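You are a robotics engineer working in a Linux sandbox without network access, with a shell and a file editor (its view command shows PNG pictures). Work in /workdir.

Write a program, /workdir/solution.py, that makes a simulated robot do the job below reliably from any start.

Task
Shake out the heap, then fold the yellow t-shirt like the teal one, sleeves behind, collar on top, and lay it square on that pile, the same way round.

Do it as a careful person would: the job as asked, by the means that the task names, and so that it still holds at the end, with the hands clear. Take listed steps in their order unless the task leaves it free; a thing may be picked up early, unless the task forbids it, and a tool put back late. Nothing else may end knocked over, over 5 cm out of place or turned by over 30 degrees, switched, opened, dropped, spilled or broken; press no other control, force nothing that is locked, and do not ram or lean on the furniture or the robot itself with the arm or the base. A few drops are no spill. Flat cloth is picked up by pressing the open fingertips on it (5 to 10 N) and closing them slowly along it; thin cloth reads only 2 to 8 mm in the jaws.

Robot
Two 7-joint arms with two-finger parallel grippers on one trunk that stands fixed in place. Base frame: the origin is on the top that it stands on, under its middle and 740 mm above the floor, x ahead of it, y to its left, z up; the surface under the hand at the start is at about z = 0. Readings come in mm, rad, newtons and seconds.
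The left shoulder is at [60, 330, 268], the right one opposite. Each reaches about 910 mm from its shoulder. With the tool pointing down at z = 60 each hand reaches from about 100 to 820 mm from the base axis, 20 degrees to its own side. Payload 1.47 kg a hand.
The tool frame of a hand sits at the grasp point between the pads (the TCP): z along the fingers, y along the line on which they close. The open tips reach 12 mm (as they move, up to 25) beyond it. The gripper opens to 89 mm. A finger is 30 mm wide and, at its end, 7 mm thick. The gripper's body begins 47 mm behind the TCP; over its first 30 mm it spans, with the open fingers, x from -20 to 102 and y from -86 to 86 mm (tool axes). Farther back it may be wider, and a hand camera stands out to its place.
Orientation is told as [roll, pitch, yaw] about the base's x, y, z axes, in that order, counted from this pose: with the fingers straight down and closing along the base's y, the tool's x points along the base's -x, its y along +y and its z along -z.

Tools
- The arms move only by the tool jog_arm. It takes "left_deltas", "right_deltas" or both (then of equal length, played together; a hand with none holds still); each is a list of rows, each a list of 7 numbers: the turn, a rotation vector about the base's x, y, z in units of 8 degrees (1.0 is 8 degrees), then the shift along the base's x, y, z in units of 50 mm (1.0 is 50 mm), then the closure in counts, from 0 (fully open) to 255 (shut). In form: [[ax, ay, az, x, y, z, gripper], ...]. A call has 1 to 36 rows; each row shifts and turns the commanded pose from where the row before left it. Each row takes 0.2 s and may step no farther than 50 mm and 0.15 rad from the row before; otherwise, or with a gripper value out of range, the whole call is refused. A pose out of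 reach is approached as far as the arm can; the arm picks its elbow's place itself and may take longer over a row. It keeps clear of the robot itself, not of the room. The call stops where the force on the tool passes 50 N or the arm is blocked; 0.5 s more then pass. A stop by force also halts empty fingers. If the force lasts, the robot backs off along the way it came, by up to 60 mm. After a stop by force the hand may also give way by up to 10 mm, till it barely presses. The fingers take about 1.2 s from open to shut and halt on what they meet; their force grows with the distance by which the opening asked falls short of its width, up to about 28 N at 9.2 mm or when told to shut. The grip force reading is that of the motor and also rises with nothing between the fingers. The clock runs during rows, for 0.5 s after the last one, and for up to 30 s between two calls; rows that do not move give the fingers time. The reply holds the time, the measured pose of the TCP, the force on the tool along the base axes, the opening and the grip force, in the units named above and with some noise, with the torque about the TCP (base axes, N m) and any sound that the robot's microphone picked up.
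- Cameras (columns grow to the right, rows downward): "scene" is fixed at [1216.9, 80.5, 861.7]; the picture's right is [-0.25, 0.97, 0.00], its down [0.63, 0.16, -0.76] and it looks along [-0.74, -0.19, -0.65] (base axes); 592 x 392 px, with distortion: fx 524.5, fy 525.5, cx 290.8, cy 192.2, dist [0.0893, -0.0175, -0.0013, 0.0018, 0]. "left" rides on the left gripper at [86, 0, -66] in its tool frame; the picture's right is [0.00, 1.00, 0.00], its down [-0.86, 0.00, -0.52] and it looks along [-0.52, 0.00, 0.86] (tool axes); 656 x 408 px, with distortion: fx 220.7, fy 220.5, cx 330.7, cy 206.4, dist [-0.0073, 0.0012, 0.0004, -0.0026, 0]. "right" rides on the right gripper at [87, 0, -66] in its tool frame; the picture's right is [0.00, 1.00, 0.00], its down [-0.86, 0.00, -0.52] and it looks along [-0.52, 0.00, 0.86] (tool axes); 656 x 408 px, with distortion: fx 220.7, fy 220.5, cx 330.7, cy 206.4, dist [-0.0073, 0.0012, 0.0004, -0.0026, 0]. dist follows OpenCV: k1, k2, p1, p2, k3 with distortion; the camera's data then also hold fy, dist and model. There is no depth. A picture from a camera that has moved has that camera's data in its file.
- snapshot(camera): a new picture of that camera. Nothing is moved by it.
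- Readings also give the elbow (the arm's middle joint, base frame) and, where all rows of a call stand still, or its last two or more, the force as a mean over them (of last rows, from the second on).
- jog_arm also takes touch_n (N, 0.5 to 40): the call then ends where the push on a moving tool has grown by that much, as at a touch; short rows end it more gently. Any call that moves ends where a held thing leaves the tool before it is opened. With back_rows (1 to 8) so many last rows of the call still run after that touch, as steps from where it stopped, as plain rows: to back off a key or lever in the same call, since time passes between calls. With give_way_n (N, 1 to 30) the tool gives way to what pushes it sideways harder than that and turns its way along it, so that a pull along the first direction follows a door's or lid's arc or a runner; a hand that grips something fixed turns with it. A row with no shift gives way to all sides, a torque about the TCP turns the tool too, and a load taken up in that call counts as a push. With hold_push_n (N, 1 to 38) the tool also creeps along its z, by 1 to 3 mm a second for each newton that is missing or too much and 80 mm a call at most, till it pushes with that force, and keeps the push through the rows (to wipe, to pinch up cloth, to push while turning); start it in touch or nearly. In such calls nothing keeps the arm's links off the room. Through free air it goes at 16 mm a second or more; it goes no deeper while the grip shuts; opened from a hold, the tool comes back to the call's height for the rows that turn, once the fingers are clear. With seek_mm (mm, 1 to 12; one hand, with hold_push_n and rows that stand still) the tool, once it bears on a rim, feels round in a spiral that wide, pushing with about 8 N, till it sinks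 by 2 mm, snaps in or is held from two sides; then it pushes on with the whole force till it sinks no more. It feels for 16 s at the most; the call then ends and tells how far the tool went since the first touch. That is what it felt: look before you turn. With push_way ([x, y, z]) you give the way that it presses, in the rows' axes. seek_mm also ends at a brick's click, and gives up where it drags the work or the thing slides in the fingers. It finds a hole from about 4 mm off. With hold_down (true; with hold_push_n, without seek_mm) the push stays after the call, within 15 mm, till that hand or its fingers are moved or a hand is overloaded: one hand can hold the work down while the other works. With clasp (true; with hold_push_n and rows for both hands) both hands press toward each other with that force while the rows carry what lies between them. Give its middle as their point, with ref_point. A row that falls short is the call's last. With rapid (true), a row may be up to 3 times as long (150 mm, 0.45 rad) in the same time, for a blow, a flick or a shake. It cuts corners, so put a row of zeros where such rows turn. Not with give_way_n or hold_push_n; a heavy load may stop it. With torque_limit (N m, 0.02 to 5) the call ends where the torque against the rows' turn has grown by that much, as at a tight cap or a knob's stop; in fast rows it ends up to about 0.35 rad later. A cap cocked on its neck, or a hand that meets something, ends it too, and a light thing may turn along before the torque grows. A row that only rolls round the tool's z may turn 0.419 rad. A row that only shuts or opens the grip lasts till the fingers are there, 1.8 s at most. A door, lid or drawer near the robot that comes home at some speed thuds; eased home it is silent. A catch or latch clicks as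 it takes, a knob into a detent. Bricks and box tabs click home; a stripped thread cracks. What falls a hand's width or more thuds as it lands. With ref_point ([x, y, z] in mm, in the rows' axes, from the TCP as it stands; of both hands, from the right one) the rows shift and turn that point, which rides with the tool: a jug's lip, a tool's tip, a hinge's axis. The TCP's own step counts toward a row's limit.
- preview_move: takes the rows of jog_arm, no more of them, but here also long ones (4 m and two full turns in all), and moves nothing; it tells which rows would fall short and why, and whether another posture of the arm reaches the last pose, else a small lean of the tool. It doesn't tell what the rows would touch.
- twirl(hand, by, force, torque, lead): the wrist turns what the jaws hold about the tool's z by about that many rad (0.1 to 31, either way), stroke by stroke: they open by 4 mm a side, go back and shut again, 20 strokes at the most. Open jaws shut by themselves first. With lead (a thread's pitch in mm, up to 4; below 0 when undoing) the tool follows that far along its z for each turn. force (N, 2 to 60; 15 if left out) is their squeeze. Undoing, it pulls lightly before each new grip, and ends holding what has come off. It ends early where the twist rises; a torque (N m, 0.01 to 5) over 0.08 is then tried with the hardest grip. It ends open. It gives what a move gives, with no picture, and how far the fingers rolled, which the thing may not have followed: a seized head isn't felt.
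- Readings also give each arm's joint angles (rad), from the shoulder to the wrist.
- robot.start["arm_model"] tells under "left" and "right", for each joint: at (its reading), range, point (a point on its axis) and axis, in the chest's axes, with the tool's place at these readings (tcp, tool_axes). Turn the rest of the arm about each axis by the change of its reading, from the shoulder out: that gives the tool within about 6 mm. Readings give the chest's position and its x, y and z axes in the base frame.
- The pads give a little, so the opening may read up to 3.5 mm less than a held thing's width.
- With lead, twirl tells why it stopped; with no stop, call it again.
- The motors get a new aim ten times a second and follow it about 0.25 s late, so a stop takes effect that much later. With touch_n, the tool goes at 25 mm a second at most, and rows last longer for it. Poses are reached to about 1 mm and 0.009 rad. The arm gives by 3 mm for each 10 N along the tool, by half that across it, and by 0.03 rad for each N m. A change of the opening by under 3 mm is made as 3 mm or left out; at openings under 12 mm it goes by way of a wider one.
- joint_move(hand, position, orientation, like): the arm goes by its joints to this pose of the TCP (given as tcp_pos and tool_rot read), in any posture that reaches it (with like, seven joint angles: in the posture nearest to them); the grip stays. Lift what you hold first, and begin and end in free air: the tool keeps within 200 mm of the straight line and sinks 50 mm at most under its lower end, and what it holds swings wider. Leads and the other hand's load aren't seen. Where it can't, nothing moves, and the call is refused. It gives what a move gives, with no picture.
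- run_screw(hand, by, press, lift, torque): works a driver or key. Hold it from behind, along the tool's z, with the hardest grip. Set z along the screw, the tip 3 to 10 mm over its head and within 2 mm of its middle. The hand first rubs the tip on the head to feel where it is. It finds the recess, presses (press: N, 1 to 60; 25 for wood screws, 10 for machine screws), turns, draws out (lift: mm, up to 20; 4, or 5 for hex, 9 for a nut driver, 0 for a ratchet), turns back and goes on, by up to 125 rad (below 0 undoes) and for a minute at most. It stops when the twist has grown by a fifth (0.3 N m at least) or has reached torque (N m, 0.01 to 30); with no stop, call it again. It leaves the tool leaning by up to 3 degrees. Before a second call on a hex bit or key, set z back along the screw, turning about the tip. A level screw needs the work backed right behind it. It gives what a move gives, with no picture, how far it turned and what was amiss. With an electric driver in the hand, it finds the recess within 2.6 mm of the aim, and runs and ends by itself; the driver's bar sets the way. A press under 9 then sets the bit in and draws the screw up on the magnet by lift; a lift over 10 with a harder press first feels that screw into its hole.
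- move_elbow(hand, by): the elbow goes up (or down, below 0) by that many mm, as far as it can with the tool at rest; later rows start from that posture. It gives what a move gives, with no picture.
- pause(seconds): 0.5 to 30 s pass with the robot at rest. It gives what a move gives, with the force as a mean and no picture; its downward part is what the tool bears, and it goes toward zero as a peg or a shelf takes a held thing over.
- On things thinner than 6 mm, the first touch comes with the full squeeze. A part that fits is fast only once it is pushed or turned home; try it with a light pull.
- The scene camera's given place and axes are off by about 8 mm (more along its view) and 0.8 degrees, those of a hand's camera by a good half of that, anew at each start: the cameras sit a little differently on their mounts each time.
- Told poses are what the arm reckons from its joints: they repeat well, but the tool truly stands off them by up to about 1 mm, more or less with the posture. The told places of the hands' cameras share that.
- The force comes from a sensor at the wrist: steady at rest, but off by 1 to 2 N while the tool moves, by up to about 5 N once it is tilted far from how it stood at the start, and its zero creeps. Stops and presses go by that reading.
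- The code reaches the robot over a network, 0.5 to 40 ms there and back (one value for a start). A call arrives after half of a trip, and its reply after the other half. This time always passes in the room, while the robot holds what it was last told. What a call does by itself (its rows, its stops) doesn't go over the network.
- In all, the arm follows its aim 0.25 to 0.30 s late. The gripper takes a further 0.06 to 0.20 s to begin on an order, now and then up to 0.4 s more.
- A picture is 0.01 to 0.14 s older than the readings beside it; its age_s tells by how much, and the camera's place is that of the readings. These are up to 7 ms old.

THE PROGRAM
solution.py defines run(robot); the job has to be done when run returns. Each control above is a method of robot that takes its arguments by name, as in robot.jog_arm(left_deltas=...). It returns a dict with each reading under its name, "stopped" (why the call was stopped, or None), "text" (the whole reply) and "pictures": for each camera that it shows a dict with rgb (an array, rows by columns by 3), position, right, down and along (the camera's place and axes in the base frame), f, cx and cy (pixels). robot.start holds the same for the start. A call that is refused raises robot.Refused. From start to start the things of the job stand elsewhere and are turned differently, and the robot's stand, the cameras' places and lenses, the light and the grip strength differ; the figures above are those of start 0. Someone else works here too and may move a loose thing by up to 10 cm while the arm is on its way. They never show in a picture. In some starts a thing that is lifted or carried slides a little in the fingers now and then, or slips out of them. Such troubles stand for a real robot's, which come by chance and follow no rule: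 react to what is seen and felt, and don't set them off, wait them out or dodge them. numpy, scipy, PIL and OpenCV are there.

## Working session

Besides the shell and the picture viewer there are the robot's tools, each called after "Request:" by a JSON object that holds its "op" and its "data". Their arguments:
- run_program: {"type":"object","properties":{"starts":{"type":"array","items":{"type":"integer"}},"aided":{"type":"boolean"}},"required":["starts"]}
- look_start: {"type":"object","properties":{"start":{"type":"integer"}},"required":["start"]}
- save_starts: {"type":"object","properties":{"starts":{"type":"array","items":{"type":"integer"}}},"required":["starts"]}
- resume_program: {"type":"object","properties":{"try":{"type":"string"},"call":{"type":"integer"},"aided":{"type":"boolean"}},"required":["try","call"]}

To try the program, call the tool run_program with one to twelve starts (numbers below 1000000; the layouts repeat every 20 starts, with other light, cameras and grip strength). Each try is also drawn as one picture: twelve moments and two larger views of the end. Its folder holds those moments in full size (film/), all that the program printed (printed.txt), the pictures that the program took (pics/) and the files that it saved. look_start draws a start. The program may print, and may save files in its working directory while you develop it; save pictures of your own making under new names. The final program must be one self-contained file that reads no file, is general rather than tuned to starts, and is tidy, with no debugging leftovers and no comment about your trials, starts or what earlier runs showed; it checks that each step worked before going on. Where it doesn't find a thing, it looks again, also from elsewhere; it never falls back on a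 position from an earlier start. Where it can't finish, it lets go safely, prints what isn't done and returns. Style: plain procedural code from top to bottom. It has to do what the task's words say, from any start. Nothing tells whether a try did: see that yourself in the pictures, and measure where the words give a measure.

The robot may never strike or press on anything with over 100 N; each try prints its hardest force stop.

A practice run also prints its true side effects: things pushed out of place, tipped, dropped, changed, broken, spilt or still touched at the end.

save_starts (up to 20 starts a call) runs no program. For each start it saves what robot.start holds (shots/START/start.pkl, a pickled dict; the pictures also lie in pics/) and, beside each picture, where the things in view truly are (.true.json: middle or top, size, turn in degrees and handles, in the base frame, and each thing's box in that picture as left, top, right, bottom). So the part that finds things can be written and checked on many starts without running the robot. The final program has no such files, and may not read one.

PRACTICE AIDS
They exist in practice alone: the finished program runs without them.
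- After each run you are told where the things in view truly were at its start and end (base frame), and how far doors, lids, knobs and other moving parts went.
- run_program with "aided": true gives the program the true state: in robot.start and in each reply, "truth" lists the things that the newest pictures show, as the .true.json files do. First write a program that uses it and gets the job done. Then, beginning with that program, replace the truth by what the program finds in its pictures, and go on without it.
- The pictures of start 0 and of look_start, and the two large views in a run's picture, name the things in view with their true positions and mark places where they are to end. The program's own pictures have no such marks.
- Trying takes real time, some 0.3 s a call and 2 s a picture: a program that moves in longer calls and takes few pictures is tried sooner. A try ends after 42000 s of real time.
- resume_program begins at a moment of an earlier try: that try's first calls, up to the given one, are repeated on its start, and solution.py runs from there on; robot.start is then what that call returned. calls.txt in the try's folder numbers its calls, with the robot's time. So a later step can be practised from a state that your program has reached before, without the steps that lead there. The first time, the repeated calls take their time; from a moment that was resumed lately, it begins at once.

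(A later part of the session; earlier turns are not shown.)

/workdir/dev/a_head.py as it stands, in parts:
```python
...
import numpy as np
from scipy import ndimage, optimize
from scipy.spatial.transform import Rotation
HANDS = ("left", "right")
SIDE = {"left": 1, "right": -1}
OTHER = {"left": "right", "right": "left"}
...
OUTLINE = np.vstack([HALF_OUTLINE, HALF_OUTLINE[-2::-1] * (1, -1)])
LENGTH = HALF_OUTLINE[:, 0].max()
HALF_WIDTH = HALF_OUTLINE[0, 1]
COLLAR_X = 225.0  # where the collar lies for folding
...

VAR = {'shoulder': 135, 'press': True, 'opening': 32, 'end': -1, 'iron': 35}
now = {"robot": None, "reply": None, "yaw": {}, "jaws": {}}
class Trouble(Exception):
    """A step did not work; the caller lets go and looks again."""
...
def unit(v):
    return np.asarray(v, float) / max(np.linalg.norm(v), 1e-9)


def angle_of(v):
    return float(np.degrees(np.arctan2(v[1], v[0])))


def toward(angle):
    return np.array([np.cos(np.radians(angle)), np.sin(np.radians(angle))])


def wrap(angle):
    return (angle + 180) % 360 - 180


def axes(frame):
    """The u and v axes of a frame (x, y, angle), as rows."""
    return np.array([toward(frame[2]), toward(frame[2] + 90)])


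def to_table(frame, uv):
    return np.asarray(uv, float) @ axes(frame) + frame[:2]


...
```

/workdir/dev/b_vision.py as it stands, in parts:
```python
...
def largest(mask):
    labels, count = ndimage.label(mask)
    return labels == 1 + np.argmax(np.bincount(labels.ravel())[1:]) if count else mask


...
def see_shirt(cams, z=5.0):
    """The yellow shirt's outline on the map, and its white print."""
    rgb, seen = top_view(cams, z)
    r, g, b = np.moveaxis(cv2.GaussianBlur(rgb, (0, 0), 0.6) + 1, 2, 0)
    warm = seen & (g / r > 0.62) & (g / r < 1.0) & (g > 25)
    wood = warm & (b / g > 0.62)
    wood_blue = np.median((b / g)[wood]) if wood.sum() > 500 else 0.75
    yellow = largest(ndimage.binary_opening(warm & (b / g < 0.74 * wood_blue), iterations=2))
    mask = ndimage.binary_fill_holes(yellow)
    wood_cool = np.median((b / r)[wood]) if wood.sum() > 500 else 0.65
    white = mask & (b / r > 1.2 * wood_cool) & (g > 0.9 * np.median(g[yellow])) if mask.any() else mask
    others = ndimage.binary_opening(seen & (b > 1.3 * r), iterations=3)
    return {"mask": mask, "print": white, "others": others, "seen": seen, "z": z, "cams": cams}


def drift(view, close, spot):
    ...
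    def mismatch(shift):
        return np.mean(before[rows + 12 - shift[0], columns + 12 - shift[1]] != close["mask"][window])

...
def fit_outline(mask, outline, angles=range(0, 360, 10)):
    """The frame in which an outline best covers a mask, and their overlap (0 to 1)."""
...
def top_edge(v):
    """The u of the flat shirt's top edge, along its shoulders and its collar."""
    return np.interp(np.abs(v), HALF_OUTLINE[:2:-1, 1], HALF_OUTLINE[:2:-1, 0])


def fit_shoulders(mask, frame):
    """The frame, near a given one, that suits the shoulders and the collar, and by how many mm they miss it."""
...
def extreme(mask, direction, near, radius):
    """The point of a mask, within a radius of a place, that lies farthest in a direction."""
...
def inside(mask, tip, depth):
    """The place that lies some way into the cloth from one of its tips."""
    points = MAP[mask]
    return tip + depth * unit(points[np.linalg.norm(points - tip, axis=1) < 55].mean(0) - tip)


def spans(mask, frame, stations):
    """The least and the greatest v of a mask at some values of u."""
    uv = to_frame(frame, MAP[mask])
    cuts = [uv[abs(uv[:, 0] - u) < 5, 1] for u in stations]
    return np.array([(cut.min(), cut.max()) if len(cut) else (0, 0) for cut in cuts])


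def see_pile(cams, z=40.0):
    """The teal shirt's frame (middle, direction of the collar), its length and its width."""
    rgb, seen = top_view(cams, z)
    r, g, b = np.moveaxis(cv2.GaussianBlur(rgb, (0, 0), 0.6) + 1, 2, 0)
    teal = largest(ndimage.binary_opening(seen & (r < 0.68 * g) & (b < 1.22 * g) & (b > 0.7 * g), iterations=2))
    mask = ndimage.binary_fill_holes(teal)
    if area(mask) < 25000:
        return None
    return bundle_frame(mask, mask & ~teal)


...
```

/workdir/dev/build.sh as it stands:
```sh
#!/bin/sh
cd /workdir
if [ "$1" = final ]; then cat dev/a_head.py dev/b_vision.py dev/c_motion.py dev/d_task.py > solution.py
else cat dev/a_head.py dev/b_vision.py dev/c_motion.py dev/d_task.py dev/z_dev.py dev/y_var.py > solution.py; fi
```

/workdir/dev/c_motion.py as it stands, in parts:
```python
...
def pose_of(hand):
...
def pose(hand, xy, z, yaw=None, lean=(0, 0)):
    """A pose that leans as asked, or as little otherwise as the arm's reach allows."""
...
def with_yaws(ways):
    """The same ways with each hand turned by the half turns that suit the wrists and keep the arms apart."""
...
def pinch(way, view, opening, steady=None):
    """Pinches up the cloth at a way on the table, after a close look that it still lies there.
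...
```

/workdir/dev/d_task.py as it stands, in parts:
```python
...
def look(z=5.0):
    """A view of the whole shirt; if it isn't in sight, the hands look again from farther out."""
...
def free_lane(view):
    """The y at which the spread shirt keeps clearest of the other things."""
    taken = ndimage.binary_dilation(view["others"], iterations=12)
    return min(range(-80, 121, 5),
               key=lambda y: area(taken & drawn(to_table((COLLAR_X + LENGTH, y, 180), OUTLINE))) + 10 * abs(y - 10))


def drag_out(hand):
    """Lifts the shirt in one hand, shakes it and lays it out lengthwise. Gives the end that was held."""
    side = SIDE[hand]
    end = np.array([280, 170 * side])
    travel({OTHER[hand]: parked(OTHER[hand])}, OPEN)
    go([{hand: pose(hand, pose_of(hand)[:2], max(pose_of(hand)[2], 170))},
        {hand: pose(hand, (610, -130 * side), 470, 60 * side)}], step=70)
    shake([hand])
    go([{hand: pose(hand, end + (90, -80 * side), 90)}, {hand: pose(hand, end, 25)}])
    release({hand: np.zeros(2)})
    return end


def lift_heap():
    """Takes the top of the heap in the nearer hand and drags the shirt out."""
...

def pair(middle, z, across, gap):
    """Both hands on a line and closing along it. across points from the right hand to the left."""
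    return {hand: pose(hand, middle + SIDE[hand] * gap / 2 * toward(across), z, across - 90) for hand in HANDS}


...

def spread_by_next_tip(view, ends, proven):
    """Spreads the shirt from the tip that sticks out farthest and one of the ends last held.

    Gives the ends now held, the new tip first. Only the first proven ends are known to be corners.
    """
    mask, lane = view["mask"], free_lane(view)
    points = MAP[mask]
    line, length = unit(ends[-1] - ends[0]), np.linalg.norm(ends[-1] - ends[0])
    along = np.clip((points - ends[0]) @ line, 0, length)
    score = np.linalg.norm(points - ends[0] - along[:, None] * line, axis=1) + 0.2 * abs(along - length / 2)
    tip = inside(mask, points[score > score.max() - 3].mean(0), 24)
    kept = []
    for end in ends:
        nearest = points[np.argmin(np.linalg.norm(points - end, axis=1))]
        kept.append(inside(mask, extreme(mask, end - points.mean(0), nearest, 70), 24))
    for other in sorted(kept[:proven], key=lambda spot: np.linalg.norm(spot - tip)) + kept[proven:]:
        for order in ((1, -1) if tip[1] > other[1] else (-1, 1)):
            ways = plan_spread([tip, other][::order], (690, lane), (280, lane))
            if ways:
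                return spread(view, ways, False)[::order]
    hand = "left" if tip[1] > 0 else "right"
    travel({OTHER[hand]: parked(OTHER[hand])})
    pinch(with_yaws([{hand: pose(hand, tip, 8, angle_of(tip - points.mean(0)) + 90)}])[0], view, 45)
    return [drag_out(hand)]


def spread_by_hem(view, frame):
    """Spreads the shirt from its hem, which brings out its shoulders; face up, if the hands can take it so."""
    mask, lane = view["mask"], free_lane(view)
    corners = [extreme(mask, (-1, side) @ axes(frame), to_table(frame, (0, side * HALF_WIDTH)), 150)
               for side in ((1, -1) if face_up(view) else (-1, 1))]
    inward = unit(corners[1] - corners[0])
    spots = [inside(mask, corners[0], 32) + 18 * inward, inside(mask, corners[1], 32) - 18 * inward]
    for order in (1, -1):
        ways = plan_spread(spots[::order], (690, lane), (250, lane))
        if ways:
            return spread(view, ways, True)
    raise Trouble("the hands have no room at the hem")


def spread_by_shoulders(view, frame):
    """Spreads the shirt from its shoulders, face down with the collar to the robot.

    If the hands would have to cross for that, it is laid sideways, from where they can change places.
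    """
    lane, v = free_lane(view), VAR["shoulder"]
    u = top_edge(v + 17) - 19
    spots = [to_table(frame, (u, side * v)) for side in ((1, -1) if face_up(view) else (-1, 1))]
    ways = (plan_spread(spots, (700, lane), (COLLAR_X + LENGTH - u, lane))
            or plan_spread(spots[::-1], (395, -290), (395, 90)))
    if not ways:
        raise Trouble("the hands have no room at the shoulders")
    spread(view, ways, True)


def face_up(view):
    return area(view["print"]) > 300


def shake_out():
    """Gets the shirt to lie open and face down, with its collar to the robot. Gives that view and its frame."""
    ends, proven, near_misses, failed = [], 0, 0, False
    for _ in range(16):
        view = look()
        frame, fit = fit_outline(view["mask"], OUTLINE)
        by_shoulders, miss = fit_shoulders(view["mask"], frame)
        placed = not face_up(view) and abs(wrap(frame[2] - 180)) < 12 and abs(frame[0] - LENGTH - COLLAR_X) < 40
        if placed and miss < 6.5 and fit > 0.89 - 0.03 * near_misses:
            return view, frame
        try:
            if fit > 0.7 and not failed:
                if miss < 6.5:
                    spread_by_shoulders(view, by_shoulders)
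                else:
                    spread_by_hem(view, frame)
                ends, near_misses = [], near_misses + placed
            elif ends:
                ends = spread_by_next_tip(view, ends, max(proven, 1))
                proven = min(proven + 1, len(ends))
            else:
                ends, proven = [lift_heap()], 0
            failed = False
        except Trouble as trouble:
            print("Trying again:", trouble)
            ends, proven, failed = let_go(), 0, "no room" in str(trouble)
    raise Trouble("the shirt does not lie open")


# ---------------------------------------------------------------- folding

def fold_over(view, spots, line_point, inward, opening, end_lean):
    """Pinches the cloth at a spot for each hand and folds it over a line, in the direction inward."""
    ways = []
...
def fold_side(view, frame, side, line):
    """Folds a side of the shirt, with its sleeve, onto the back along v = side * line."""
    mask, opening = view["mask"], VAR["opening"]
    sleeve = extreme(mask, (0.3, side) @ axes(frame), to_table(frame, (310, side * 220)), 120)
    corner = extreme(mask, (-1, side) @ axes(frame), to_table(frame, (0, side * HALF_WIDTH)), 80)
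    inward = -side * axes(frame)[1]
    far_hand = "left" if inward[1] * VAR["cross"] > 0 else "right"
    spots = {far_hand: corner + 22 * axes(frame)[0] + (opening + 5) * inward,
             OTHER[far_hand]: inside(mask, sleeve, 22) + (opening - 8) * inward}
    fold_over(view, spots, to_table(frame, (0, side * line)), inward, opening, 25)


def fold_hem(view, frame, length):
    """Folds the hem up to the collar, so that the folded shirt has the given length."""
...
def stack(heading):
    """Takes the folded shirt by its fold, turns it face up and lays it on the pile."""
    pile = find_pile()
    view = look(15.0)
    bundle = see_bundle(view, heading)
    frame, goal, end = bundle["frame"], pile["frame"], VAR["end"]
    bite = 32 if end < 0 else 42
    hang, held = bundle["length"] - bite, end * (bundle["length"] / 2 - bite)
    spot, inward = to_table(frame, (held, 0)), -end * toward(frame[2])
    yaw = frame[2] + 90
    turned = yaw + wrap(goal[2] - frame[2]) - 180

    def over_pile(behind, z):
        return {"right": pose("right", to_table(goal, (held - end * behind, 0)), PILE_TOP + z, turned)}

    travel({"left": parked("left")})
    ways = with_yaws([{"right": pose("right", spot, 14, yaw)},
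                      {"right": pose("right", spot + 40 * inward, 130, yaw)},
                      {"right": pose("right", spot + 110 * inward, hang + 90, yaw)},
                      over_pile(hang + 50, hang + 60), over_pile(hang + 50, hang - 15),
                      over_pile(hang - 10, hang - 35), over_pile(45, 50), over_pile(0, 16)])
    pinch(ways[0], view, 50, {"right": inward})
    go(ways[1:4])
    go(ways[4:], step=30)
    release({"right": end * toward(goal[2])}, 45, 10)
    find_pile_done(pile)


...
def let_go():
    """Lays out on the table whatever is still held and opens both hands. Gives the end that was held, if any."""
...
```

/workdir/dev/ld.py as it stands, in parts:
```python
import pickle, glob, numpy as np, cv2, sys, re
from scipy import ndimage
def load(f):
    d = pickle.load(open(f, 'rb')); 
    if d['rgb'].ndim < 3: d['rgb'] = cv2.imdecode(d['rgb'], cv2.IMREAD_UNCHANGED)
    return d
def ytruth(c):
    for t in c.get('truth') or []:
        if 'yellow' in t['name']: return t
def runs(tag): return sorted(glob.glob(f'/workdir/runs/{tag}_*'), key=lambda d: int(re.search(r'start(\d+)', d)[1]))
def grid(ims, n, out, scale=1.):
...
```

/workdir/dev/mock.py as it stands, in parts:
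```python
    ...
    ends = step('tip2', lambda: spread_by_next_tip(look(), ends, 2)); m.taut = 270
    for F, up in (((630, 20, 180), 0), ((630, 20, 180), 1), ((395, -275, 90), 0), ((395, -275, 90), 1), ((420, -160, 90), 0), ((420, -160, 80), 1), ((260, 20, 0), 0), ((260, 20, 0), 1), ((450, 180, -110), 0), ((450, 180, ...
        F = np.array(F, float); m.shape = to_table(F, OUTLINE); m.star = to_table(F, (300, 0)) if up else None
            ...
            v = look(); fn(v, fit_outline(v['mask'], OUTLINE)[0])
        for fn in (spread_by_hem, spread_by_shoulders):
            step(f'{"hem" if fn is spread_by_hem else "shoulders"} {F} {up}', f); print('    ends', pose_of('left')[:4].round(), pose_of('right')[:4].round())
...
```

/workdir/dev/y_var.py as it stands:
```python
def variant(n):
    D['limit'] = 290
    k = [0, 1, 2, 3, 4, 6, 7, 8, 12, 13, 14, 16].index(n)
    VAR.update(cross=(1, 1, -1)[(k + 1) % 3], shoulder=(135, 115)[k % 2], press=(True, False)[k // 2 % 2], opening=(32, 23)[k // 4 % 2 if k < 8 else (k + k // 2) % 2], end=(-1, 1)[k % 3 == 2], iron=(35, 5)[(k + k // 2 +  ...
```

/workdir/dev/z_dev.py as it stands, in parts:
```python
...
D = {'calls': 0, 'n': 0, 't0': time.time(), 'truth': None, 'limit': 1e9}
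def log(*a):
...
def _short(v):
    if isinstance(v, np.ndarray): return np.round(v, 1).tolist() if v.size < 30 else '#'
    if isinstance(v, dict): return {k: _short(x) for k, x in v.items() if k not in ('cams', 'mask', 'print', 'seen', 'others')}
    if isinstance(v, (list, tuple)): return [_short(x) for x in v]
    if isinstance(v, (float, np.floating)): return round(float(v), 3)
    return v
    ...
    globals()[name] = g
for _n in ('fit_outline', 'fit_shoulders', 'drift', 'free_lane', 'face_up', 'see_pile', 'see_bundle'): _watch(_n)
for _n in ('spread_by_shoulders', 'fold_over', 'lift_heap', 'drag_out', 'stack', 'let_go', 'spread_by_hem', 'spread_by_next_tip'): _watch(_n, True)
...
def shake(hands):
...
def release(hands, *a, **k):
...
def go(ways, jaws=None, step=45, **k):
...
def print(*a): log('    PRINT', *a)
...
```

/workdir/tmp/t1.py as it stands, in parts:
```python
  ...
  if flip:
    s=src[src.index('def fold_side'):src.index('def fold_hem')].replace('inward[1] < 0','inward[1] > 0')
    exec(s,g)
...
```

View /workdir/tmp/m1.png

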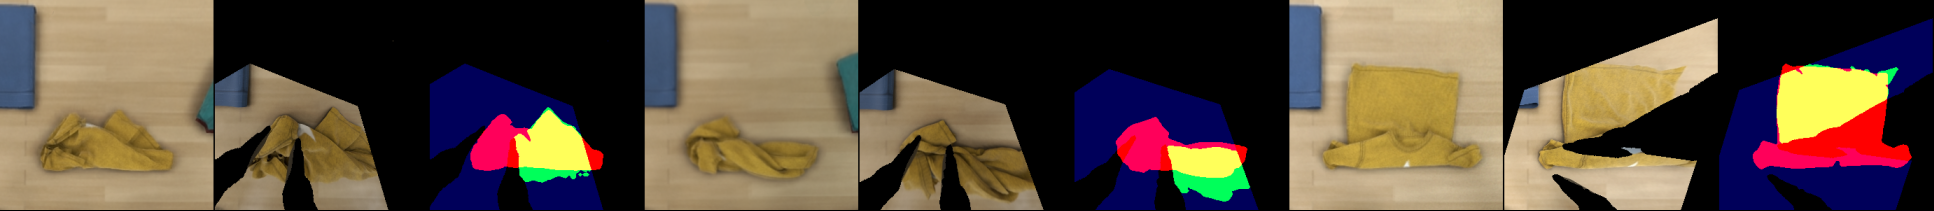

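```bash
cd /workdir; python3 - <<'E'
s=open('dev/b_vision.py').read()
s=s.replace('''    yellow = largest(ndimage.binary_opening(warm & (b / g < 0.74 * wood_blue), iterations=2))
    mask = ndimage.binary_fill_holes(yellow)
''','''    yellow = ndimage.binary_opening(warm & (b / g < 0.74 * wood_blue), iterations=2)
    mask = ndimage.binary_fill_holes(largest(yellow))
''')
s=s.replace('''return {"mask": mask, "print": white, "others": others, "seen": seen, "z": z, "cams": cams}''','''return {"mask": mask, "pieces": mask | yellow, "print": white, "others": others, "seen": seen, "z": z,
            "cams": cams}''')
s=s.replace('''close["mask"][window])''','''close["pieces"][window])''')
s=s.replace('''def see_pile(cams''','''def along_edge(mask, frame, side, v, stations):
    """The frame, near a given one, in which the edge of a mask on one side runs straight along at v."""
    edge = spans(mask, frame, stations)[:, (side + 1) // 2]
    slope, offset = stats.theilslopes(edge, stations, method="joint")[:2]
    return np.r_[to_table(frame, (0, offset - v)), frame[2] + np.degrees(slope)]


def see_pile(cams''')
open('dev/b_vision.py','w').write(s)
s=open('dev/a_head.py').read()
s=s.replace("import ndimage, optimize","import ndimage, optimize, stats")
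s=s.replace("VAR = {'shoulder': 135, 'press': True, 'opening': 32, 'end': -1, 'iron': 35}","VAR = {}")
open('dev/a_head.py','w').write(s)
s=open('dev/z_dev.py').read()
s=s.replace("'print', 'seen', 'others')","'print', 'seen', 'others', 'pieces')").replace("'see_pile', 'see_bundle'): _watch","'see_pile', 'see_bundle', 'along_edge'): _watch")
open('dev/z_dev.py','w').write(s)

s=open('dev/d_task.py').read()
a,b=s.index("def pair("),s.index("def spread_by_next_tip")
s=s[:a]+'''def pair(middle, z, across, gap, twist):
    """Both hands on a line. across points from the right hand to the left; with no twist they close across it."""
    return {hand: pose(hand, middle + SIDE[hand] * gap / 2 * toward(across), z, across - twist) for hand in HANDS}


def plan_spread(spots, start, end, twist=0):
    """The ways from two spots (left hand first) up to the start (x, y, z) of a lay and down to its end, or None."""
    height, start, end = start[2], np.array(start[:2], float), np.array(end, float)
    across, gap = 90 + wrap(angle_of(spots[0] - spots[1]) - 90), np.linalg.norm(spots[0] - spots[1])
    middle, goal = (spots[0] + spots[1]) / 2, 90 if start[1] == end[1] else 0
    if abs(across - 90) > 112 or gap < (200 if twist else 215):
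        return None
    held_gap = gap - 8 if twist else np.clip(gap, 245, 420)
    lift = [pair(middle + part * (start - middle), 110 + np.sqrt(part) * (height - 110),
                 across + part * (goal - across), gap + min(4 * part, 1) * (held_gap - gap), twist)
            for part in np.linspace(0, 1, 5)]
    try:
        return with_yaws([pair(middle, 8, across, gap, twist)] + lift + [pair(end, 10, goal, held_gap, twist)])
    except Trouble:
        return None


def hang_up(ways, slack):
    """Lifts the held shirt along a plan, stretches it by up to slack on each side and shakes it.

    Gives the places at which the hands are to lay it down, and the direction in which they go there.
    """
    top, end = ways[-2], ways[-1]
    go(ways[1:-1])
    outward = {hand: unit(top[hand][:2] - top[OTHER[hand]][:2]) for hand in HANDS}
    go([{hand: pose(hand, top[hand][:2] + slack * outward[hand], top[hand][2]) for hand in HANDS}],
       step=5, touch_n=2.4)
    wider = {hand: ((pose_of(hand) - top[hand])[:2] @ outward[hand] - 5) * outward[hand] for hand in HANDS}
    go([{hand: pose(hand, top[hand][:2] + wider[hand], top[hand][2]) for hand in HANDS}])
    shake(HANDS)
    return {hand: end[hand][:2] + wider[hand] for hand in HANDS}, unit(end["left"][:2] - top["left"][:2])


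def spread(view, ways, slack):
    """Takes the shirt up along a plan and lays it down again. Gives where the hands let go."""
    pinch(ways[0], view, 45)
    ends, onward = hang_up(ways, slack)
    go([{hand: pose(hand, ends[hand] - back * onward, z) for hand in HANDS} for back, z in ((90, 60), (0, 14))],
       step=40)
    release({hand: onward for hand in HANDS}, 40, 10)
    return list(ends.values())


'''+s[b:]
s=s.replace('''(690, lane), (280, lane))
            if ways:
                return spread(view, ways, False)[::order]''','''(680, lane, 410), (280, lane))
            if ways:
                return spread(view, ways, 150)[::order]''')
a,b=s.index("def spread_by_hem("),s.index("def face_up")
s=s[:a]+'''def spread_by_hem(view, frame):
    """Spreads the shirt from its hem, face down and with the collar to the robot.

    If the hands would have to cross for that, it is laid sideways, from where they can change places.
    """
    mask, lane = view["mask"], free_lane(view)
    corners = [extreme(mask, (-1, side) @ axes(frame), to_table(frame, (0, side * HALF_WIDTH)), 130)
               for side in ((1, -1) if face_up(view) else (-1, 1))]
    spots = [inside(mask, corner, 28) for corner in corners]
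    ways = (plan_spread(spots, (235, lane, 435), (680, lane))
            or plan_spread(spots[::-1], (395, -280, 435), (395, 160)))
    return ways and spread(view, ways, 45)


def spread_by_shoulders(view, frame):
    """Smooths the shirt, which lies face down, by laying it anew from its shoulders, with the collar to the robot."""
    lane, v, twist = free_lane(view), VAR["shoulder"], VAR["twist"]
    u = top_edge(v + 17) - 17 if twist else top_edge(v) - 14
    ways = plan_spread([to_table(frame, (u, side * v)) for side in (-1, 1)], (700, lane, 425),
                       (COLLAR_X + LENGTH - u, lane), twist)
    if not ways:
        return None
    inward = {hand: unit(ways[0][OTHER[hand]][:2] - ways[0][hand][:2]) for hand in HANDS}
    pinch(ways[0], view, 30 if twist else 45, inward if twist else None)
    ends, onward = hang_up(ways, 40)
    go([{hand: pose(hand, ends[hand] - back * onward, z, lean=lean * onward) for hand in HANDS}
        for back, z, lean in VAR["landing"]], step=40)
    release({hand: np.array([0, SIDE[hand]]) if twist else onward for hand in HANDS}, 36, 0)
    return list(ends.values())


'''+s[b:]
a,b=s.index("def shake_out("),s.index("# ---------------------------------------------------------------- folding")
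s=s[:a]+'''def shake_out():
    """Gets the shirt to lie open and face down, with its collar to the robot. Gives that view and its frame."""
    ends, proven, by_hem, smoothed = [], 0, 0, 0
    for _ in range(16):
        view = look()
        frame, fit = fit_outline(view["mask"], OUTLINE)
        by_shoulders, miss = fit_shoulders(view["mask"], frame)
        placed = not face_up(view) and abs(wrap(frame[2] - 180)) < 12 and abs(frame[0] - LENGTH - COLLAR_X) < 50
        if placed and smoothed and fit > 0.86 - 0.06 * smoothed:
            return view, frame
        try:
            laid = None
            if fit > 0.7 and not face_up(view) and miss < 6.5 + 4 * by_hem:
                laid = spread_by_shoulders(view, by_shoulders)
                smoothed += bool(laid)
            if fit > 0.7 and not laid:
                laid = spread_by_hem(view, frame)
                by_hem += bool(laid)
            if laid:
                ends, proven = laid, 2
            elif ends:
                ends = spread_by_next_tip(view, ends, max(proven, 1))
                proven = min(proven + 1, len(ends))
            else:
                ends, proven = [lift_heap()], 0
        except Trouble as trouble:
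            print("Trying again:", trouble)
            ends = let_go() or ends
            proven = min(proven, len(ends))
    raise Trouble("the shirt does not lie open")


'''+s[b:]
s=s.replace('''    view = look()
    fold_side(view, frame, 1, width / 2)
    view = look(10.0)
    fold_hem(view, frame, length)''','''    view = look()
    frame = along_edge(view["mask"], frame, -1, -width / 2, np.arange(50, 371, 20))
    fold_side(view, frame, 1, width / 2)
    view = look(10.0)
    fold_hem(view, frame, length)''')
s=s.replace('inward[1] * VAR["cross"] > 0','inward[1] > 0')
s=s.replace('bite = 32 if end < 0 else 42','bite = VAR["bite"]')
s=s.replace('''    go([{hand: pose(hand, end + (90, -80 * side), 90)}, {hand: pose(hand, end, 25)}])''','''    go([{hand: pose(hand, end, 30)}])''').replace("(610, -130 * side), 470","(590, -110 * side), 470")
open('dev/d_task.py','w').write(s)
open('dev/y_var.py','w').write('''def variant(n):
    D['limit'] = 330
    k = [0, 1, 2, 3, 4, 6, 7, 8, 12, 13, 14, 16].index(n)
    drop = ((120, 90, 0), (14, 55, 0), (12, 12, 0), (0, 10, 0))
    leaned = ((120, 95, 15), (20, 50, 25), (0, 12, 25))
    glide = ((110, 85, 0), (20, 25, 0), (0, 10, 0))
    landing, twist = ((drop, 90), (leaned, 90), (glide, 90), (drop, 0))[k % 4]
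    end, bite = ((-1, 32), (-1, 22), (1, 42))[k % 3]
    VAR.update(shoulder=(112, 128)[k // 4 % 2 if twist else 1] if k < 8 else 120, landing=landing, twist=twist, opening=(32, 23)[(k + k // 4) % 2], end=end, bite=bite, iron=(35, 5)[(k // 2 + k // 4) % 2])
''')
s=open('dev/mock.py').read()
s=s.replace("((630, 20, 180), 0), ((630, 20, 180), 1), ((395, -275, 90), 0), ((395, -275, 90), 1),","((690, 20, 180), 0), ((630, 20, 180), 1), ((395, 175, 270), 0), ((395, 215, 270), 1),")
s=s.replace("for fn in (spread_by_hem, spread_by_shoulders):","for fn in (spread_by_hem, spread_by_shoulders)[:2 - up]:")
open('dev/mock.py','w').write(s)
E
sh dev/build.sh; python3 dev/mock.py 1 2>&1 | paste -s -d' ' | sed 's/ hem/\nhem/g; s/ shoulders/\nshoulders/g; s/ side/\nside/g' | cut -c1-330
```

```text
heap 14.0 s tip1 25.3 s tip2 25.9 s
hem [690.  20. 180.] 0 21.7 s     ends [710. 144.  88.  90.] [ 710. -123.   88.  -90.]
shoulders [690.  20. 180.] 0 24.7 s     ends [276. 158.  85. 180.] [ 276. -138.   85. -180.]
hem [630.  20. 180.] 1 24.7 s     ends [533. 190.  87. 180.] [ 257.  190.   88. -180.]
hem [395. 175. 270.] 0 26.1 s     ends [710. 145.  88.  90.] [ 710. -125.   88.  -90.]
shoulders [395. 175. 270.] 0 1.7 s     ends [290. 130. 426.   0.] [ 290. -130.  426.    0.]
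hem [395. 215. 270.] 1 23.3 s     ends [710. 145.  88. 270.] [ 710. -125.   88.  -90.]
hem [ 420. -160.   90.] 0 26.1 s     ends [710. 144.  88.  90.] [ 710. -123.   88.  -90.]
shoulders [ 420. -160.   90.] 0 1.7 s     ends [290. 130. 426.   0.] [ 290. -130.  426.    0.]
hem [ 420. -160.   80.] 1 23.5 s     ends [710. 145.  88.  90.] [ 710. -124.   88. -270.]
hem [260.  20.   0.] 0 25.7 s     ends [534. 190.  87. 180.] [ 256.  190.   88. -180.]
shoulders [260.  20.   0.] 0 4.3 s     ends [290. 130. 426.   0.] [ 290. -130.  426.   -0.]
hem [260.  20.   0.] 1 19.9 s     ends [710. 143.  88.  90.] [ 710. -123.   88.  -90.]
hem [ 450.  180. -110.] 0 23.3 s     ends [710. 145.  88.  90.] [ 710. -125.   88.  -90.]
shoulders [ 450.  180. -110.] 0 25.3 s     ends [276. 158.  85. 180.] [ 276. -138.   85. -180.]
hem [ 450.  180. -110.] 1 26.5 s     ends [534. 190.  87.  -0.] [ 256.  190.   88. -180.]
side 16.1 s   CLOSE look.survey.travel 14 [289.7, 130.1, 449.9] [289.8, -129.9, 449.9]
side 14.9 s
hem 17.9 s stack 29.8 s
```

```bash
cd /workdir; sed -i "s/D\['limit'\] = 330/D['limit'] = 345/" dev/y_var.py; sh dev/build.sh; for n in 0 2 3; do python3 dev/mock.py $n 2>&1 | grep -E "REACH|CLOSE|TROUB|Error|Trace|stack" | cut -c1-200 | sort | uniq -c; done; python3 - <<'E'
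D={};VAR={}
exec(open('/workdir/dev/y_var.py').read())
for n in [0,1,2,3,4,6,7,8,12,13,14,16]: variant(n); print(n,{k:(v if k!='landing' else v[1]) for k,v in VAR.items()})
E
```

```text
      1   CLOSE look.survey.travel 13 [289.7, 130.3, 449.9] [289.7, -129.7, 449.9]
      1 stack 31.0 s
      1   CLOSE fold_over.release.release 9 [327.7, -24.7, 114.9] [627.7, 62.3, 114.9]
      1   CLOSE look.survey.travel 13 [289.7, 130.3, 449.9] [289.7, -129.7, 449.9]
      1 stack 30.8 s
      1   CLOSE fold_over.release.release 12 [327.3, -33.4, 115.2] [628.5, 53.1, 114.9]
      1   CLOSE look.survey.travel 13 [290.3, 129.6, 450.2] [290.0, -129.9, 449.9]
      1 stack 31.2 s
0 {'shoulder': 112, 'landing': (14, 55, 0), 'twist': 90, 'opening': 32, 'end': -1, 'bite': 32, 'iron': 35}
1 {'shoulder': 112, 'landing': (20, 50, 25), 'twist': 90, 'opening': 23, 'end': -1, 'bite': 22, 'iron': 35}
2 {'shoulder': 112, 'landing': (20, 25, 0), 'twist': 90, 'opening': 32, 'end': 1, 'bite': 42, 'iron': 5}
3 {'shoulder': 128, 'landing': (14, 55, 0), 'twist': 0, 'opening': 23, 'end': -1, 'bite': 32, 'iron': 5}
4 {'shoulder': 128, 'landing': (14, 55, 0), 'twist': 90, 'opening': 23, 'end': -1, 'bite': 22, 'iron': 5}
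6 {'shoulder': 128, 'landing': (20, 50, 25), 'twist': 90, 'opening': 32, 'end': 1, 'bite': 42, 'iron': 5}
7 {'shoulder': 128, 'landing': (20, 25, 0), 'twist': 90, 'opening': 23, 'end': -1, 'bite': 32, 'iron': 35}
8 {'shoulder': 128, 'landing': (14, 55, 0), 'twist': 0, 'opening': 32, 'end': -1, 'bite': 22, 'iron': 35}
12 {'shoulder': 120, 'landing': (14, 55, 0), 'twist': 90, 'opening': 32, 'end': 1, 'bite': 42, 'iron': 35}
13 {'shoulder': 120, 'landing': (20, 50, 25), 'twist': 90, 'opening': 23, 'end': -1, 'bite': 32, 'iron': 35}
14 {'shoulder': 120, 'landing': (20, 25, 0), 'twist': 90, 'opening': 32, 'end': -1, 'bite': 22, 'iron': 5}
16 {'shoulder': 120, 'landing': (14, 55, 0), 'twist': 0, 'opening': 23, 'end': 1, 'bite': 42, 'iron': 5}
```

Request:
{"op": "run_program", "data": {"starts": [0,1,2,3,4,6,7,8,12,13,14,16], "aided": true}}

```text
start 0: the program ran to its end; ended at 348 s after 192 calls; force stops 0; side effects: none; picture: runs/009_start0/film.png
truly, at the start (base frame, mm): small yellow t-shirt middle [550.0, 3.0, 35.0], its own corners (two of the hem, then the upper outer ends) [[557.0, 47.0, 1.0], [577.0, -3.0, 2.0], [559.0, -113.0, 1.0], [492.0, 43.0, 1.0]], the middle of its top edge [549.0, -27.0, 56.0], 18% lying open; folded small teal t-shirt middle [440.0, -355.0, 31.0], turned 68.0 degrees; folded small red t-shirt middle [431.0, -360.0, 10.0], turned 65.0 degrees; blue shorts middle [578.0, 359.0, 9.0], its own corners (two of the hem, then the upper outer ends) [[516.0, 541.0, 5.0], [501.0, 521.0, 13.0], [423.0, 408.0, 2.0], [424.0, 418.0, 14.0]], the middle of its top edge [420.0, 228.0, 17.0], 33% lying open
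truly, at the end (base frame, mm): small yellow t-shirt middle [414.0, -328.0, 51.0], its own corners (two of the hem, then the upper outer ends) [[479.0, -444.0, 78.0], [310.0, -299.0, 49.0], [321.0, -247.0, 1.0], [468.0, -349.0, 58.0]], the middle of its top edge [352.0, -437.0, 29.0], 36% lying open; folded small teal t-shirt middle [440.0, -355.0, 31.0], turned 68.0 degrees; folded small red t-shirt middle [431.0, -360.0, 10.0], turned 65.0 degrees; blue shorts middle [578.0, 359.0, 9.0], its own corners (two of the hem, then the upper outer ends) [[516.0, 541.0, 3.0], [502.0, 522.0, 13.0], [423.0, 408.0, 2.0], [424.0, 418.0, 14.0]], the middle of its top edge [420.0, 228.0, 17.0], 33% lying open

start 1: the program ran to its end; ended at 347 s after 209 calls; force stops 1, the hardest at 82 N; side effects: dry tee is still touched; picture: runs/009_start1/film.png
truly, at the start (base frame, mm): small yellow t-shirt middle [550.0, 3.0, 35.0], its own corners (two of the hem, then the upper outer ends) [[557.0, 47.0, 1.0], [577.0, -3.0, 2.0], [559.0, -113.0, 1.0], [492.0, 43.0, 1.0]], the middle of its top edge [549.0, -27.0, 56.0], 18% lying open; folded small teal t-shirt middle [450.0, -332.0, 31.0], turned 106.0 degrees; folded small red t-shirt middle [440.0, -344.0, 10.0], turned 103.0 degrees; blue shorts middle [578.0, 359.0, 9.0], its own corners (two of the hem, then the upper outer ends) [[516.0, 541.0, 5.0], [501.0, 521.0, 13.0], [423.0, 408.0, 2.0], [424.0, 418.0, 14.0]], the middle of its top edge [420.0, 228.0, 17.0], 33% lying open
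truly, at the end (base frame, mm): small yellow t-shirt middle [427.0, 34.0, 9.0], its own corners (two of the hem, then the upper outer ends) [[650.0, 83.0, 7.0], [642.0, -33.0, 10.0], [305.0, -20.0, 11.0], [330.0, 126.0, 16.0]], the middle of its top edge [229.0, 35.0, 2.0], 51% lying open; blue shorts middle [578.0, 359.0, 9.0], its own corners (two of the hem, then the upper outer ends) [[516.0, 541.0, 5.0], [501.0, 521.0, 13.0], [423.0, 408.0, 2.0], [424.0, 418.0, 14.0]], the middle of its top edge [420.0, 228.0, 17.0], 33% lying open; folded small teal t-shirt middle [454.0, -337.0, 31.0], turned 108.0 degrees; folded small red t-shirt middle [440.0, -344.0, 10.0], turned 103.0 degrees

start 2: the program ran to its end; ended at 346 s after 207 calls; force stops 0; side effects: none; picture: runs/009_start2/film.png
truly, at the start (base frame, mm): small yellow t-shirt middle [550.0, 3.0, 35.0], its own corners (two of the hem, then the upper outer ends) [[557.0, 47.0, 1.0], [577.0, -3.0, 2.0], [559.0, -113.0, 1.0], [492.0, 43.0, 1.0]], the middle of its top edge [549.0, -27.0, 56.0], 18% lying open; folded small teal t-shirt middle [487.0, -392.0, 31.0], turned 82.0 degrees; folded small red t-shirt middle [477.0, -388.0, 10.0], turned 80.0 degrees
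truly, at the end (base frame, mm): small yellow t-shirt middle [532.0, -397.0, 63.0], its own corners (two of the hem, then the upper outer ends) [[457.0, -400.0, 72.0], [534.0, -420.0, 95.0], [625.0, -409.0, 58.0], [589.0, -457.0, 85.0]], the middle of its top edge [438.0, -376.0, 49.0], 26% lying open

start 3: the program ran to its end; ended at 347 s after 209 calls; force stops 0; side effects: dry tee is still touched; picture: runs/009_start3/film.png
truly, at the start (base frame, mm): small yellow t-shirt middle [553.0, -1.0, 32.0], its own corners (two of the hem, then the upper outer ends) [[474.0, -6.0, 1.0], [546.0, 3.0, 1.0], [602.0, -99.0, 1.0], [498.0, 76.0, 1.0]], the middle of its top edge [637.0, -23.0, 5.0], 21% lying open; folded small teal t-shirt middle [636.0, -430.0, 31.0], turned 79.0 degrees; folded small red t-shirt middle [626.0, -428.0, 10.0], turned 77.0 degrees; blue shorts middle [578.0, 359.0, 9.0], its own corners (two of the hem, then the upper outer ends) [[516.0, 541.0, 5.0], [501.0, 521.0, 13.0], [423.0, 408.0, 2.0], [424.0, 418.0, 14.0]], the middle of its top edge [420.0, 228.0, 17.0], 33% lying open
truly, at the end (base frame, mm): small yellow t-shirt middle [422.0, -13.0, 6.0], its own corners (two of the hem, then the upper outer ends) [[644.0, 66.0, 13.0], [634.0, -135.0, 11.0], [326.0, -206.0, 1.0], [343.0, 21.0, 14.0]], the middle of its top edge [223.0, 2.0, 2.0], 72% lying open; folded small teal t-shirt middle [636.0, -430.0, 31.0], turned 79.0 degrees; folded small red t-shirt middle [626.0, -428.0, 10.0], turned 77.0 degrees

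start 4: the program ran to its end; ended at 346 s after 196 calls; force stops 0; side effects: dry tee is still touched; picture: runs/009_start4/film.png
truly, at the start (base frame, mm): small yellow t-shirt middle [553.0, -1.0, 32.0], its own corners (two of the hem, then the upper outer ends) [[474.0, -5.0, 1.0], [546.0, 4.0, 1.0], [602.0, -99.0, 1.0], [498.0, 76.0, 1.0]], the middle of its top edge [637.0, -23.0, 5.0], 21% lying open; folded small teal t-shirt middle [575.0, -336.0, 31.0], turned 99.0 degrees; folded small red t-shirt middle [564.0, -348.0, 10.0], turned 97.0 degrees
truly, at the end (base frame, mm): small yellow t-shirt middle [679.0, -15.0, 348.0], its own corners (two of the hem, then the upper outer ends) [[679.0, 259.0, 416.0], [689.0, 136.0, 195.0], [668.0, -193.0, 228.0], [649.0, -23.0, 250.0]], the middle of its top edge [677.0, -221.0, 418.0], 17% lying open; folded small teal t-shirt middle [575.0, -336.0, 31.0], turned 99.0 degrees

start 6: the program ran to its end; ended at 348 s after 196 calls; force stops 0; side effects: none; picture: runs/009_start6/film.png
truly, at the start (base frame, mm): small yellow t-shirt middle [547.0, -19.0, 32.0], its own corners (two of the hem, then the upper outer ends) [[626.0, -15.0, 1.0], [554.0, -24.0, 1.0], [498.0, 79.0, 1.0], [602.0, -96.0, 1.0]], the middle of its top edge [463.0, 3.0, 5.0], 21% lying open; folded small teal t-shirt middle [540.0, -458.0, 31.0], turned 85.0 degrees; folded small red t-shirt middle [530.0, -456.0, 10.0], turned 82.0 degrees; blue shorts middle [578.0, 359.0, 9.0], its own corners (two of the hem, then the upper outer ends) [[516.0, 541.0, 5.0], [501.0, 521.0, 13.0], [423.0, 408.0, 2.0], [424.0, 418.0, 14.0]], the middle of its top edge [420.0, 228.0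, 17.0], 33% lying open
truly, at the end (base frame, mm): small yellow t-shirt middle [319.0, 46.0, 18.0], its own corners (two of the hem, then the upper outer ends) [[485.0, -84.0, 12.0], [258.0, -141.0, 2.0], [368.0, 75.0, 4.0], [397.0, 52.0, 10.0]], the middle of its top edge [337.0, 128.0, 16.0], 37% lying open

start 7: the program ran to its end; ended at 346 s after 194 calls; force stops 0; side effects: dry tee is still touched; picture: runs/009_start7/film.png
truly, at the start (base frame, mm): small yellow t-shirt middle [547.0, -19.0, 32.0], its own corners (two of the hem, then the upper outer ends) [[626.0, -15.0, 1.0], [554.0, -24.0, 1.0], [498.0, 79.0, 1.0], [602.0, -96.0, 1.0]], the middle of its top edge [463.0, 3.0, 5.0], 21% lying open; folded small teal t-shirt middle [612.0, -438.0, 31.0], turned 97.0 degrees; folded small red t-shirt middle [600.0, -447.0, 10.0], turned 94.0 degrees
truly, at the end (base frame, mm): small yellow t-shirt middle [671.0, -6.0, 315.0], its own corners (two of the hem, then the upper outer ends) [[659.0, 144.0, 98.0], [674.0, -144.0, 116.0], [680.0, -217.0, 417.0], [681.0, 240.0, 404.0]], the middle of its top edge [691.0, -29.0, 375.0], 14% lying open

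start 8: the program ran to its end; ended at 346 s after 188 calls; force stops 0; side effects: dry tee is still touched; picture: runs/009_start8/film.png
truly, at the start (base frame, mm): small yellow t-shirt middle [553.0, -1.0, 32.0], its own corners (two of the hem, then the upper outer ends) [[474.0, -6.0, 1.0], [546.0, 3.0, 1.0], [602.0, -99.0, 1.0], [498.0, 76.0, 1.0]], the middle of its top edge [637.0, -23.0, 5.0], 21% lying open; folded small teal t-shirt middle [549.0, -434.0, 31.0], turned 113.0 degrees; folded small red t-shirt middle [542.0, -442.0, 10.0], turned 110.0 degrees
truly, at the end (base frame, mm): small yellow t-shirt middle [681.0, 23.0, 324.0], its own corners (two of the hem, then the upper outer ends) [[705.0, -9.0, 259.0], [691.0, -244.0, 421.0], [673.0, -77.0, 117.0], [682.0, 239.0, 408.0]], the middle of its top edge [702.0, 147.0, 217.0], 15% lying open

start 12: the program ran to its end; ended at 346 s after 186 calls; force stops 0; side effects: none; picture: runs/009_start12/film.png
truly, at the start (base frame, mm): small yellow t-shirt middle [550.0, -23.0, 35.0], its own corners (two of the hem, then the upper outer ends) [[543.0, -67.0, 1.0], [523.0, -17.0, 2.0], [541.0, 92.0, 1.0], [608.0, -63.0, 1.0]], the middle of its top edge [551.0, 7.0, 56.0], 18% lying open; folded small teal t-shirt middle [523.0, -356.0, 31.0], turned 86.0 degrees; folded small red t-shirt middle [513.0, -355.0, 10.0], turned 84.0 degrees
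truly, at the end (base frame, mm): small yellow t-shirt middle [429.0, 7.0, 5.0], its own corners (two of the hem, then the upper outer ends) [[655.0, 140.0, 2.0], [653.0, -136.0, 8.0], [342.0, -202.0, 3.0], [328.0, 202.0, 1.0]], the middle of its top edge [234.0, 11.0, 2.0], 91% lying open; folded small teal t-shirt middle [523.0, -356.0, 31.0], turned 86.0 degrees; folded small red t-shirt middle [513.0, -355.0, 10.0], turned 84.0 degrees; blue shorts middle [578.0, 359.0, 9.0], its own corners (two of the hem, then the upper outer ends) [[516.0, 541.0, 3.0], [502.0, 522.0, 13.0], [423.0, 408.0, 2.0], [424.0, 418.0, 14.0]], the middle of its top edge [420.0, 228.0, 17.0], 33% lying open

start 13: the program ran to its end; ended at 273 s after 165 calls; force stops 0; side effects: none; picture: runs/009_start13/film.png
truly, at the start (base frame, mm): small yellow t-shirt middle [547.0, -19.0, 32.0], its own corners (two of the hem, then the upper outer ends) [[626.0, -15.0, 1.0], [554.0, -24.0, 1.0], [498.0, 79.0, 1.0], [602.0, -96.0, 1.0]], the middle of its top edge [463.0, 3.0, 5.0], 21% lying open; folded small teal t-shirt middle [446.0, -455.0, 31.0], turned 79.0 degrees; folded small red t-shirt middle [436.0, -453.0, 10.0], turned 76.0 degrees; blue shorts middle [578.0, 359.0, 9.0], its own corners (two of the hem, then the upper outer ends) [[516.0, 541.0, 5.0], [501.0, 522.0, 13.0], [423.0, 408.0, 2.0], [424.0, 418.0, 14.0]], the middle of its top edge [420.0, 228.0, 17.0], 33% lying open
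truly, at the end (base frame, mm): small yellow t-shirt middle [408.0, -453.0, 58.0], its own corners (two of the hem, then the upper outer ends) [[334.0, -535.0, 35.0], [339.0, -411.0, 42.0], [321.0, -393.0, 35.0], [295.0, -453.0, 36.0]], the middle of its top edge [327.0, -439.0, 33.0], 29% lying open

start 14: the program ran to its end; ended at 348 s after 187 calls; force stops 0; side effects: dry tee is still touched; picture: runs/009_start14/film.png
truly, at the start (base frame, mm): small yellow t-shirt middle [550.0, -23.0, 35.0], its own corners (two of the hem, then the upper outer ends) [[543.0, -67.0, 1.0], [523.0, -17.0, 2.0], [541.0, 93.0, 1.0], [608.0, -63.0, 1.0]], the middle of its top edge [551.0, 7.0, 56.0], 18% lying open; folded small teal t-shirt middle [462.0, -425.0, 31.0], turned 118.0 degrees; folded small red t-shirt middle [456.0, -430.0, 10.0], turned 115.0 degrees; blue shorts middle [578.0, 359.0, 9.0], its own corners (two of the hem, then the upper outer ends) [[516.0, 541.0, 5.0], [501.0, 522.0, 13.0], [423.0, 408.0, 2.0], [424.0, 418.0, 14.0]], the middle of its top edge [420.0, 228.0, 17.0], 33% lying open
truly, at the end (base frame, mm): small yellow t-shirt middle [346.0, 43.0, 12.0], its own corners (two of the hem, then the upper outer ends) [[249.0, 132.0, 9.0], [244.0, -27.0, 19.0], [339.0, 56.0, 13.0], [360.0, 119.0, 1.0]], the middle of its top edge [227.0, 31.0, 2.0], 30% lying open; blue shorts middle [578.0, 359.0, 9.0], its own corners (two of the hem, then the upper outer ends) [[516.0, 541.0, 4.0], [501.0, 522.0, 13.0], [423.0, 408.0, 2.0], [424.0, 418.0, 14.0]], the middle of its top edge [420.0, 228.0, 17.0], 33% lying open

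start 16: the program ran to its end; ended at 351 s after 171 calls; force stops 0; side effects: dry tee is still touched; picture: runs/009_start16/film.png
truly, at the start (base frame, mm): small yellow t-shirt middle [550.0, -23.0, 35.0], its own corners (two of the hem, then the upper outer ends) [[543.0, -67.0, 1.0], [523.0, -17.0, 2.0], [541.0, 93.0, 1.0], [608.0, -63.0, 1.0]], the middle of its top edge [551.0, 7.0, 56.0], 18% lying open; folded small teal t-shirt middle [564.0, -454.0, 31.0], turned 80.0 degrees; folded small red t-shirt middle [554.0, -451.0, 10.0], turned 77.0 degrees
truly, at the end (base frame, mm): small yellow t-shirt middle [564.0, -26.0, 7.0], its own corners (two of the hem, then the upper outer ends) [[689.0, 146.0, 12.0], [646.0, -56.0, 12.0], [544.0, -209.0, 2.0], [450.0, 126.0, 1.0]], the middle of its top edge [415.0, -88.0, 3.0], 63% lying open; blue shorts middle [578.0, 359.0, 9.0], its own corners (two of the hem, then the upper outer ends) [[516.0, 541.0, 5.0], [501.0, 522.0, 13.0], [423.0, 408.0, 2.0], [424.0, 418.0, 14.0]], the middle of its top edge [420.0, 228.0, 17.0], 33% lying open; folded small teal t-shirt middle [564.0, -454.0, 31.0], turned 80.0 degrees; folded small red t-shirt middle [554.0, -451.0, 10.0], turned 77.0 degrees
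```

```bash
cd /workdir; cat > dev/seq.py <<'E'
import sys,re,glob
for d in sorted(glob.glob(f'/workdir/runs/{sys.argv[1]}_*'),key=lambda d:int(d.split('start')[-1])):
    out=[];t=0
    for l in open(d+'/log.txt'):
        m=re.search(r' t=([\d.]+)',l)
        if m and l[0]=='#': t=float(m[1])
        l=l.strip()
        if l.startswith('RET fit_outline'): out.append('f'+l.split()[-1][:-1][1:4])
        elif l.startswith('RET fit_shoulders'): out[-1]+='/%.0f'%float(l.split()[-1][:-1])
        elif l.startswith('CALL'): out.append(l.split()[1].replace('spread_by_','').replace('next_','').replace('_over','')+'@%d'%t)
        elif l.startswith('PRINT'): out.append('<<'+l[10:90]+'>>')
        elif 'Traceback' in l: out.append('CRASH')
    print(d.split('start')[-1],':',' '.join(out))
E
python3 dev/seq.py 009; python3 dev/mont.py 009 0,1,2,3,4,6 0.5 3:
```

```text
0 : f.17/29 lift_heap@7 drag_out@15 f.31/10 tip@31 f.51/16 tip@65 f.80/7 hem@105 f.80/8 shoulders@146 f.93/5 fold@177 <<ting over: the hands have no room there>> let_go@177 f.93/5 shoulders@184 f.89/5 fold@215 fold@240 fold@270 stack@298
1 : f.18/50 lift_heap@6 drag_out@13 f.32/11 tip@28 f.52/9 tip@59 f.81/7 hem@97 f.81/5 shoulders@137 f.95/3 fold@168 fold@187 <<ting over: stopped in row 2 (right hand): the force on the tool passed its limit>> let_go@192 f.71/4 shoulders@200 f.83/8 hem@233 f.91/3 shoulders@263 f.93/2 fold@302 fold@319 fold@337
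2 : f.18/28 lift_heap@8 drag_out@15 f.32/14 tip@30 f.49/14 tip@59 f.60/17 tip@90 f.79/2 shoulders@126 hem@126 tip@126 f.73/11 hem@154 f.90/3 hem@181 f.86/7 shoulders@214 f.87/4 fold@249 fold@267 fold@283 stack@302
3 : f.22/25 lift_heap@5 drag_out@13 f.31/20 tip@28 drag_out@37 f.45/8 tip@52 f.52/14 tip@83 f.36/18 tip@109 f.44/13 tip@141 f.36/19 tip@167 f.41/12 tip@202 f.69/12 tip@228 f.88/7 hem@257 f.92/3 shoulders@287 f.96/5 fold@314 fold@338 <<ting over: the fingers closed on nothing>> let_go@347
4 : f.22/50 lift_heap@8 drag_out@16 f.32/10 tip@34 drag_out@43 f.39/8 tip@61 f.53/15 tip@94 f.80/3 hem@125 f.77/7 shoulders@161 f.92/5 fold@194 <<ting over: a hand fell short of its aim>> let_go@213 f.75/7 hem@227 lift_heap@227 drag_out@254 f.30/10 tip@270 drag_out@284 f.37/11 tip@301 f.38/31 tip@330
6 : f.19/17 lift_heap@9 drag_out@17 f.28/12 tip@31 f.36/8 tip@64 f.31/10 tip@96 f.33/10 tip@132 f.81/7 hem@171 f.89/2 shoulders@207 f.93/3 fold@234 fold@254 <<ting over: the hands have no room there>> let_go@254 f.78/7 hem@261 lift_heap@261 drag_out@291 f.27/8 tip@308
7 : f.19/18 lift_heap@10 drag_out@21 f.28/9 tip@37 drag_out@47 f.38/12 tip@62 f.57/9 tip@93 f.62/13 tip@129 f.85/8 hem@169 f.84/4 shoulders@207 f.90/3 fold@236 <<ting over: the fingers closed on nothing>> let_go@245 drag_out@249 f.42/6 lift_heap@268 drag_out@277 f.36/10 tip@292 f.51/16 tip@319
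8 : f.22/50 lift_heap@5 drag_out@13 f.30/10 tip@28 drag_out@38 f.39/17 tip@54 f.55/15 tip@81 f.86/5 shoulders@109 hem@109 f.85/6 shoulders@156 f.94/8 fold@195 fold@217 <<ting over: the hands have no room there>> let_go@217 f.73/8 hem@225 lift_heap@225 drag_out@255 f.29/12 tip@278 f.51/7 tip@320
12 : f.20/13 lift_heap@5 drag_out@12 f.32/11 tip@29 f.48/6 tip@60 f.82/2 shoulders@100 hem@100 f.49/7 tip@142 f.58/5 tip@184 f.82/10 hem@220 f.88/4 shoulders@251 hem@251 f.90/2 shoulders@281 f.93/5 fold@311 <<ting over: a hand fell short of its aim>> let_go@324 drag_out@327 f.92/5 shoulders@340
13 : f.20/15 lift_heap@10 drag_out@17 f.25/15 tip@31 f.32/12 tip@71 f.71/7 hem@102 f.86/2 shoulders@142 f.92/3 fold@171 fold@189 fold@208 stack@226
14 : f.20/17 lift_heap@11 drag_out@17 f.30/7 tip@33 f.40/18 tip@66 f.51/19 tip@99 f.75/7 hem@138 f.79/6 shoulders@179 hem@179 f.84/4 shoulders@219 f.88/4 fold@247 fold@267 fold@290 stack@321 <<ting over: the fingers closed on nothing>> let_go@344
16 : f.21/50 lift_heap@10 drag_out@18 f.32/8 tip@34 f.47/14 tip@65 f.55/8 tip@106 f.56/8 tip@143 f.58/13 tip@185 f.48/12 tip@213 f.65/4 tip@253 f.82/3 hem@286 f.71/5 shoulders@329
```

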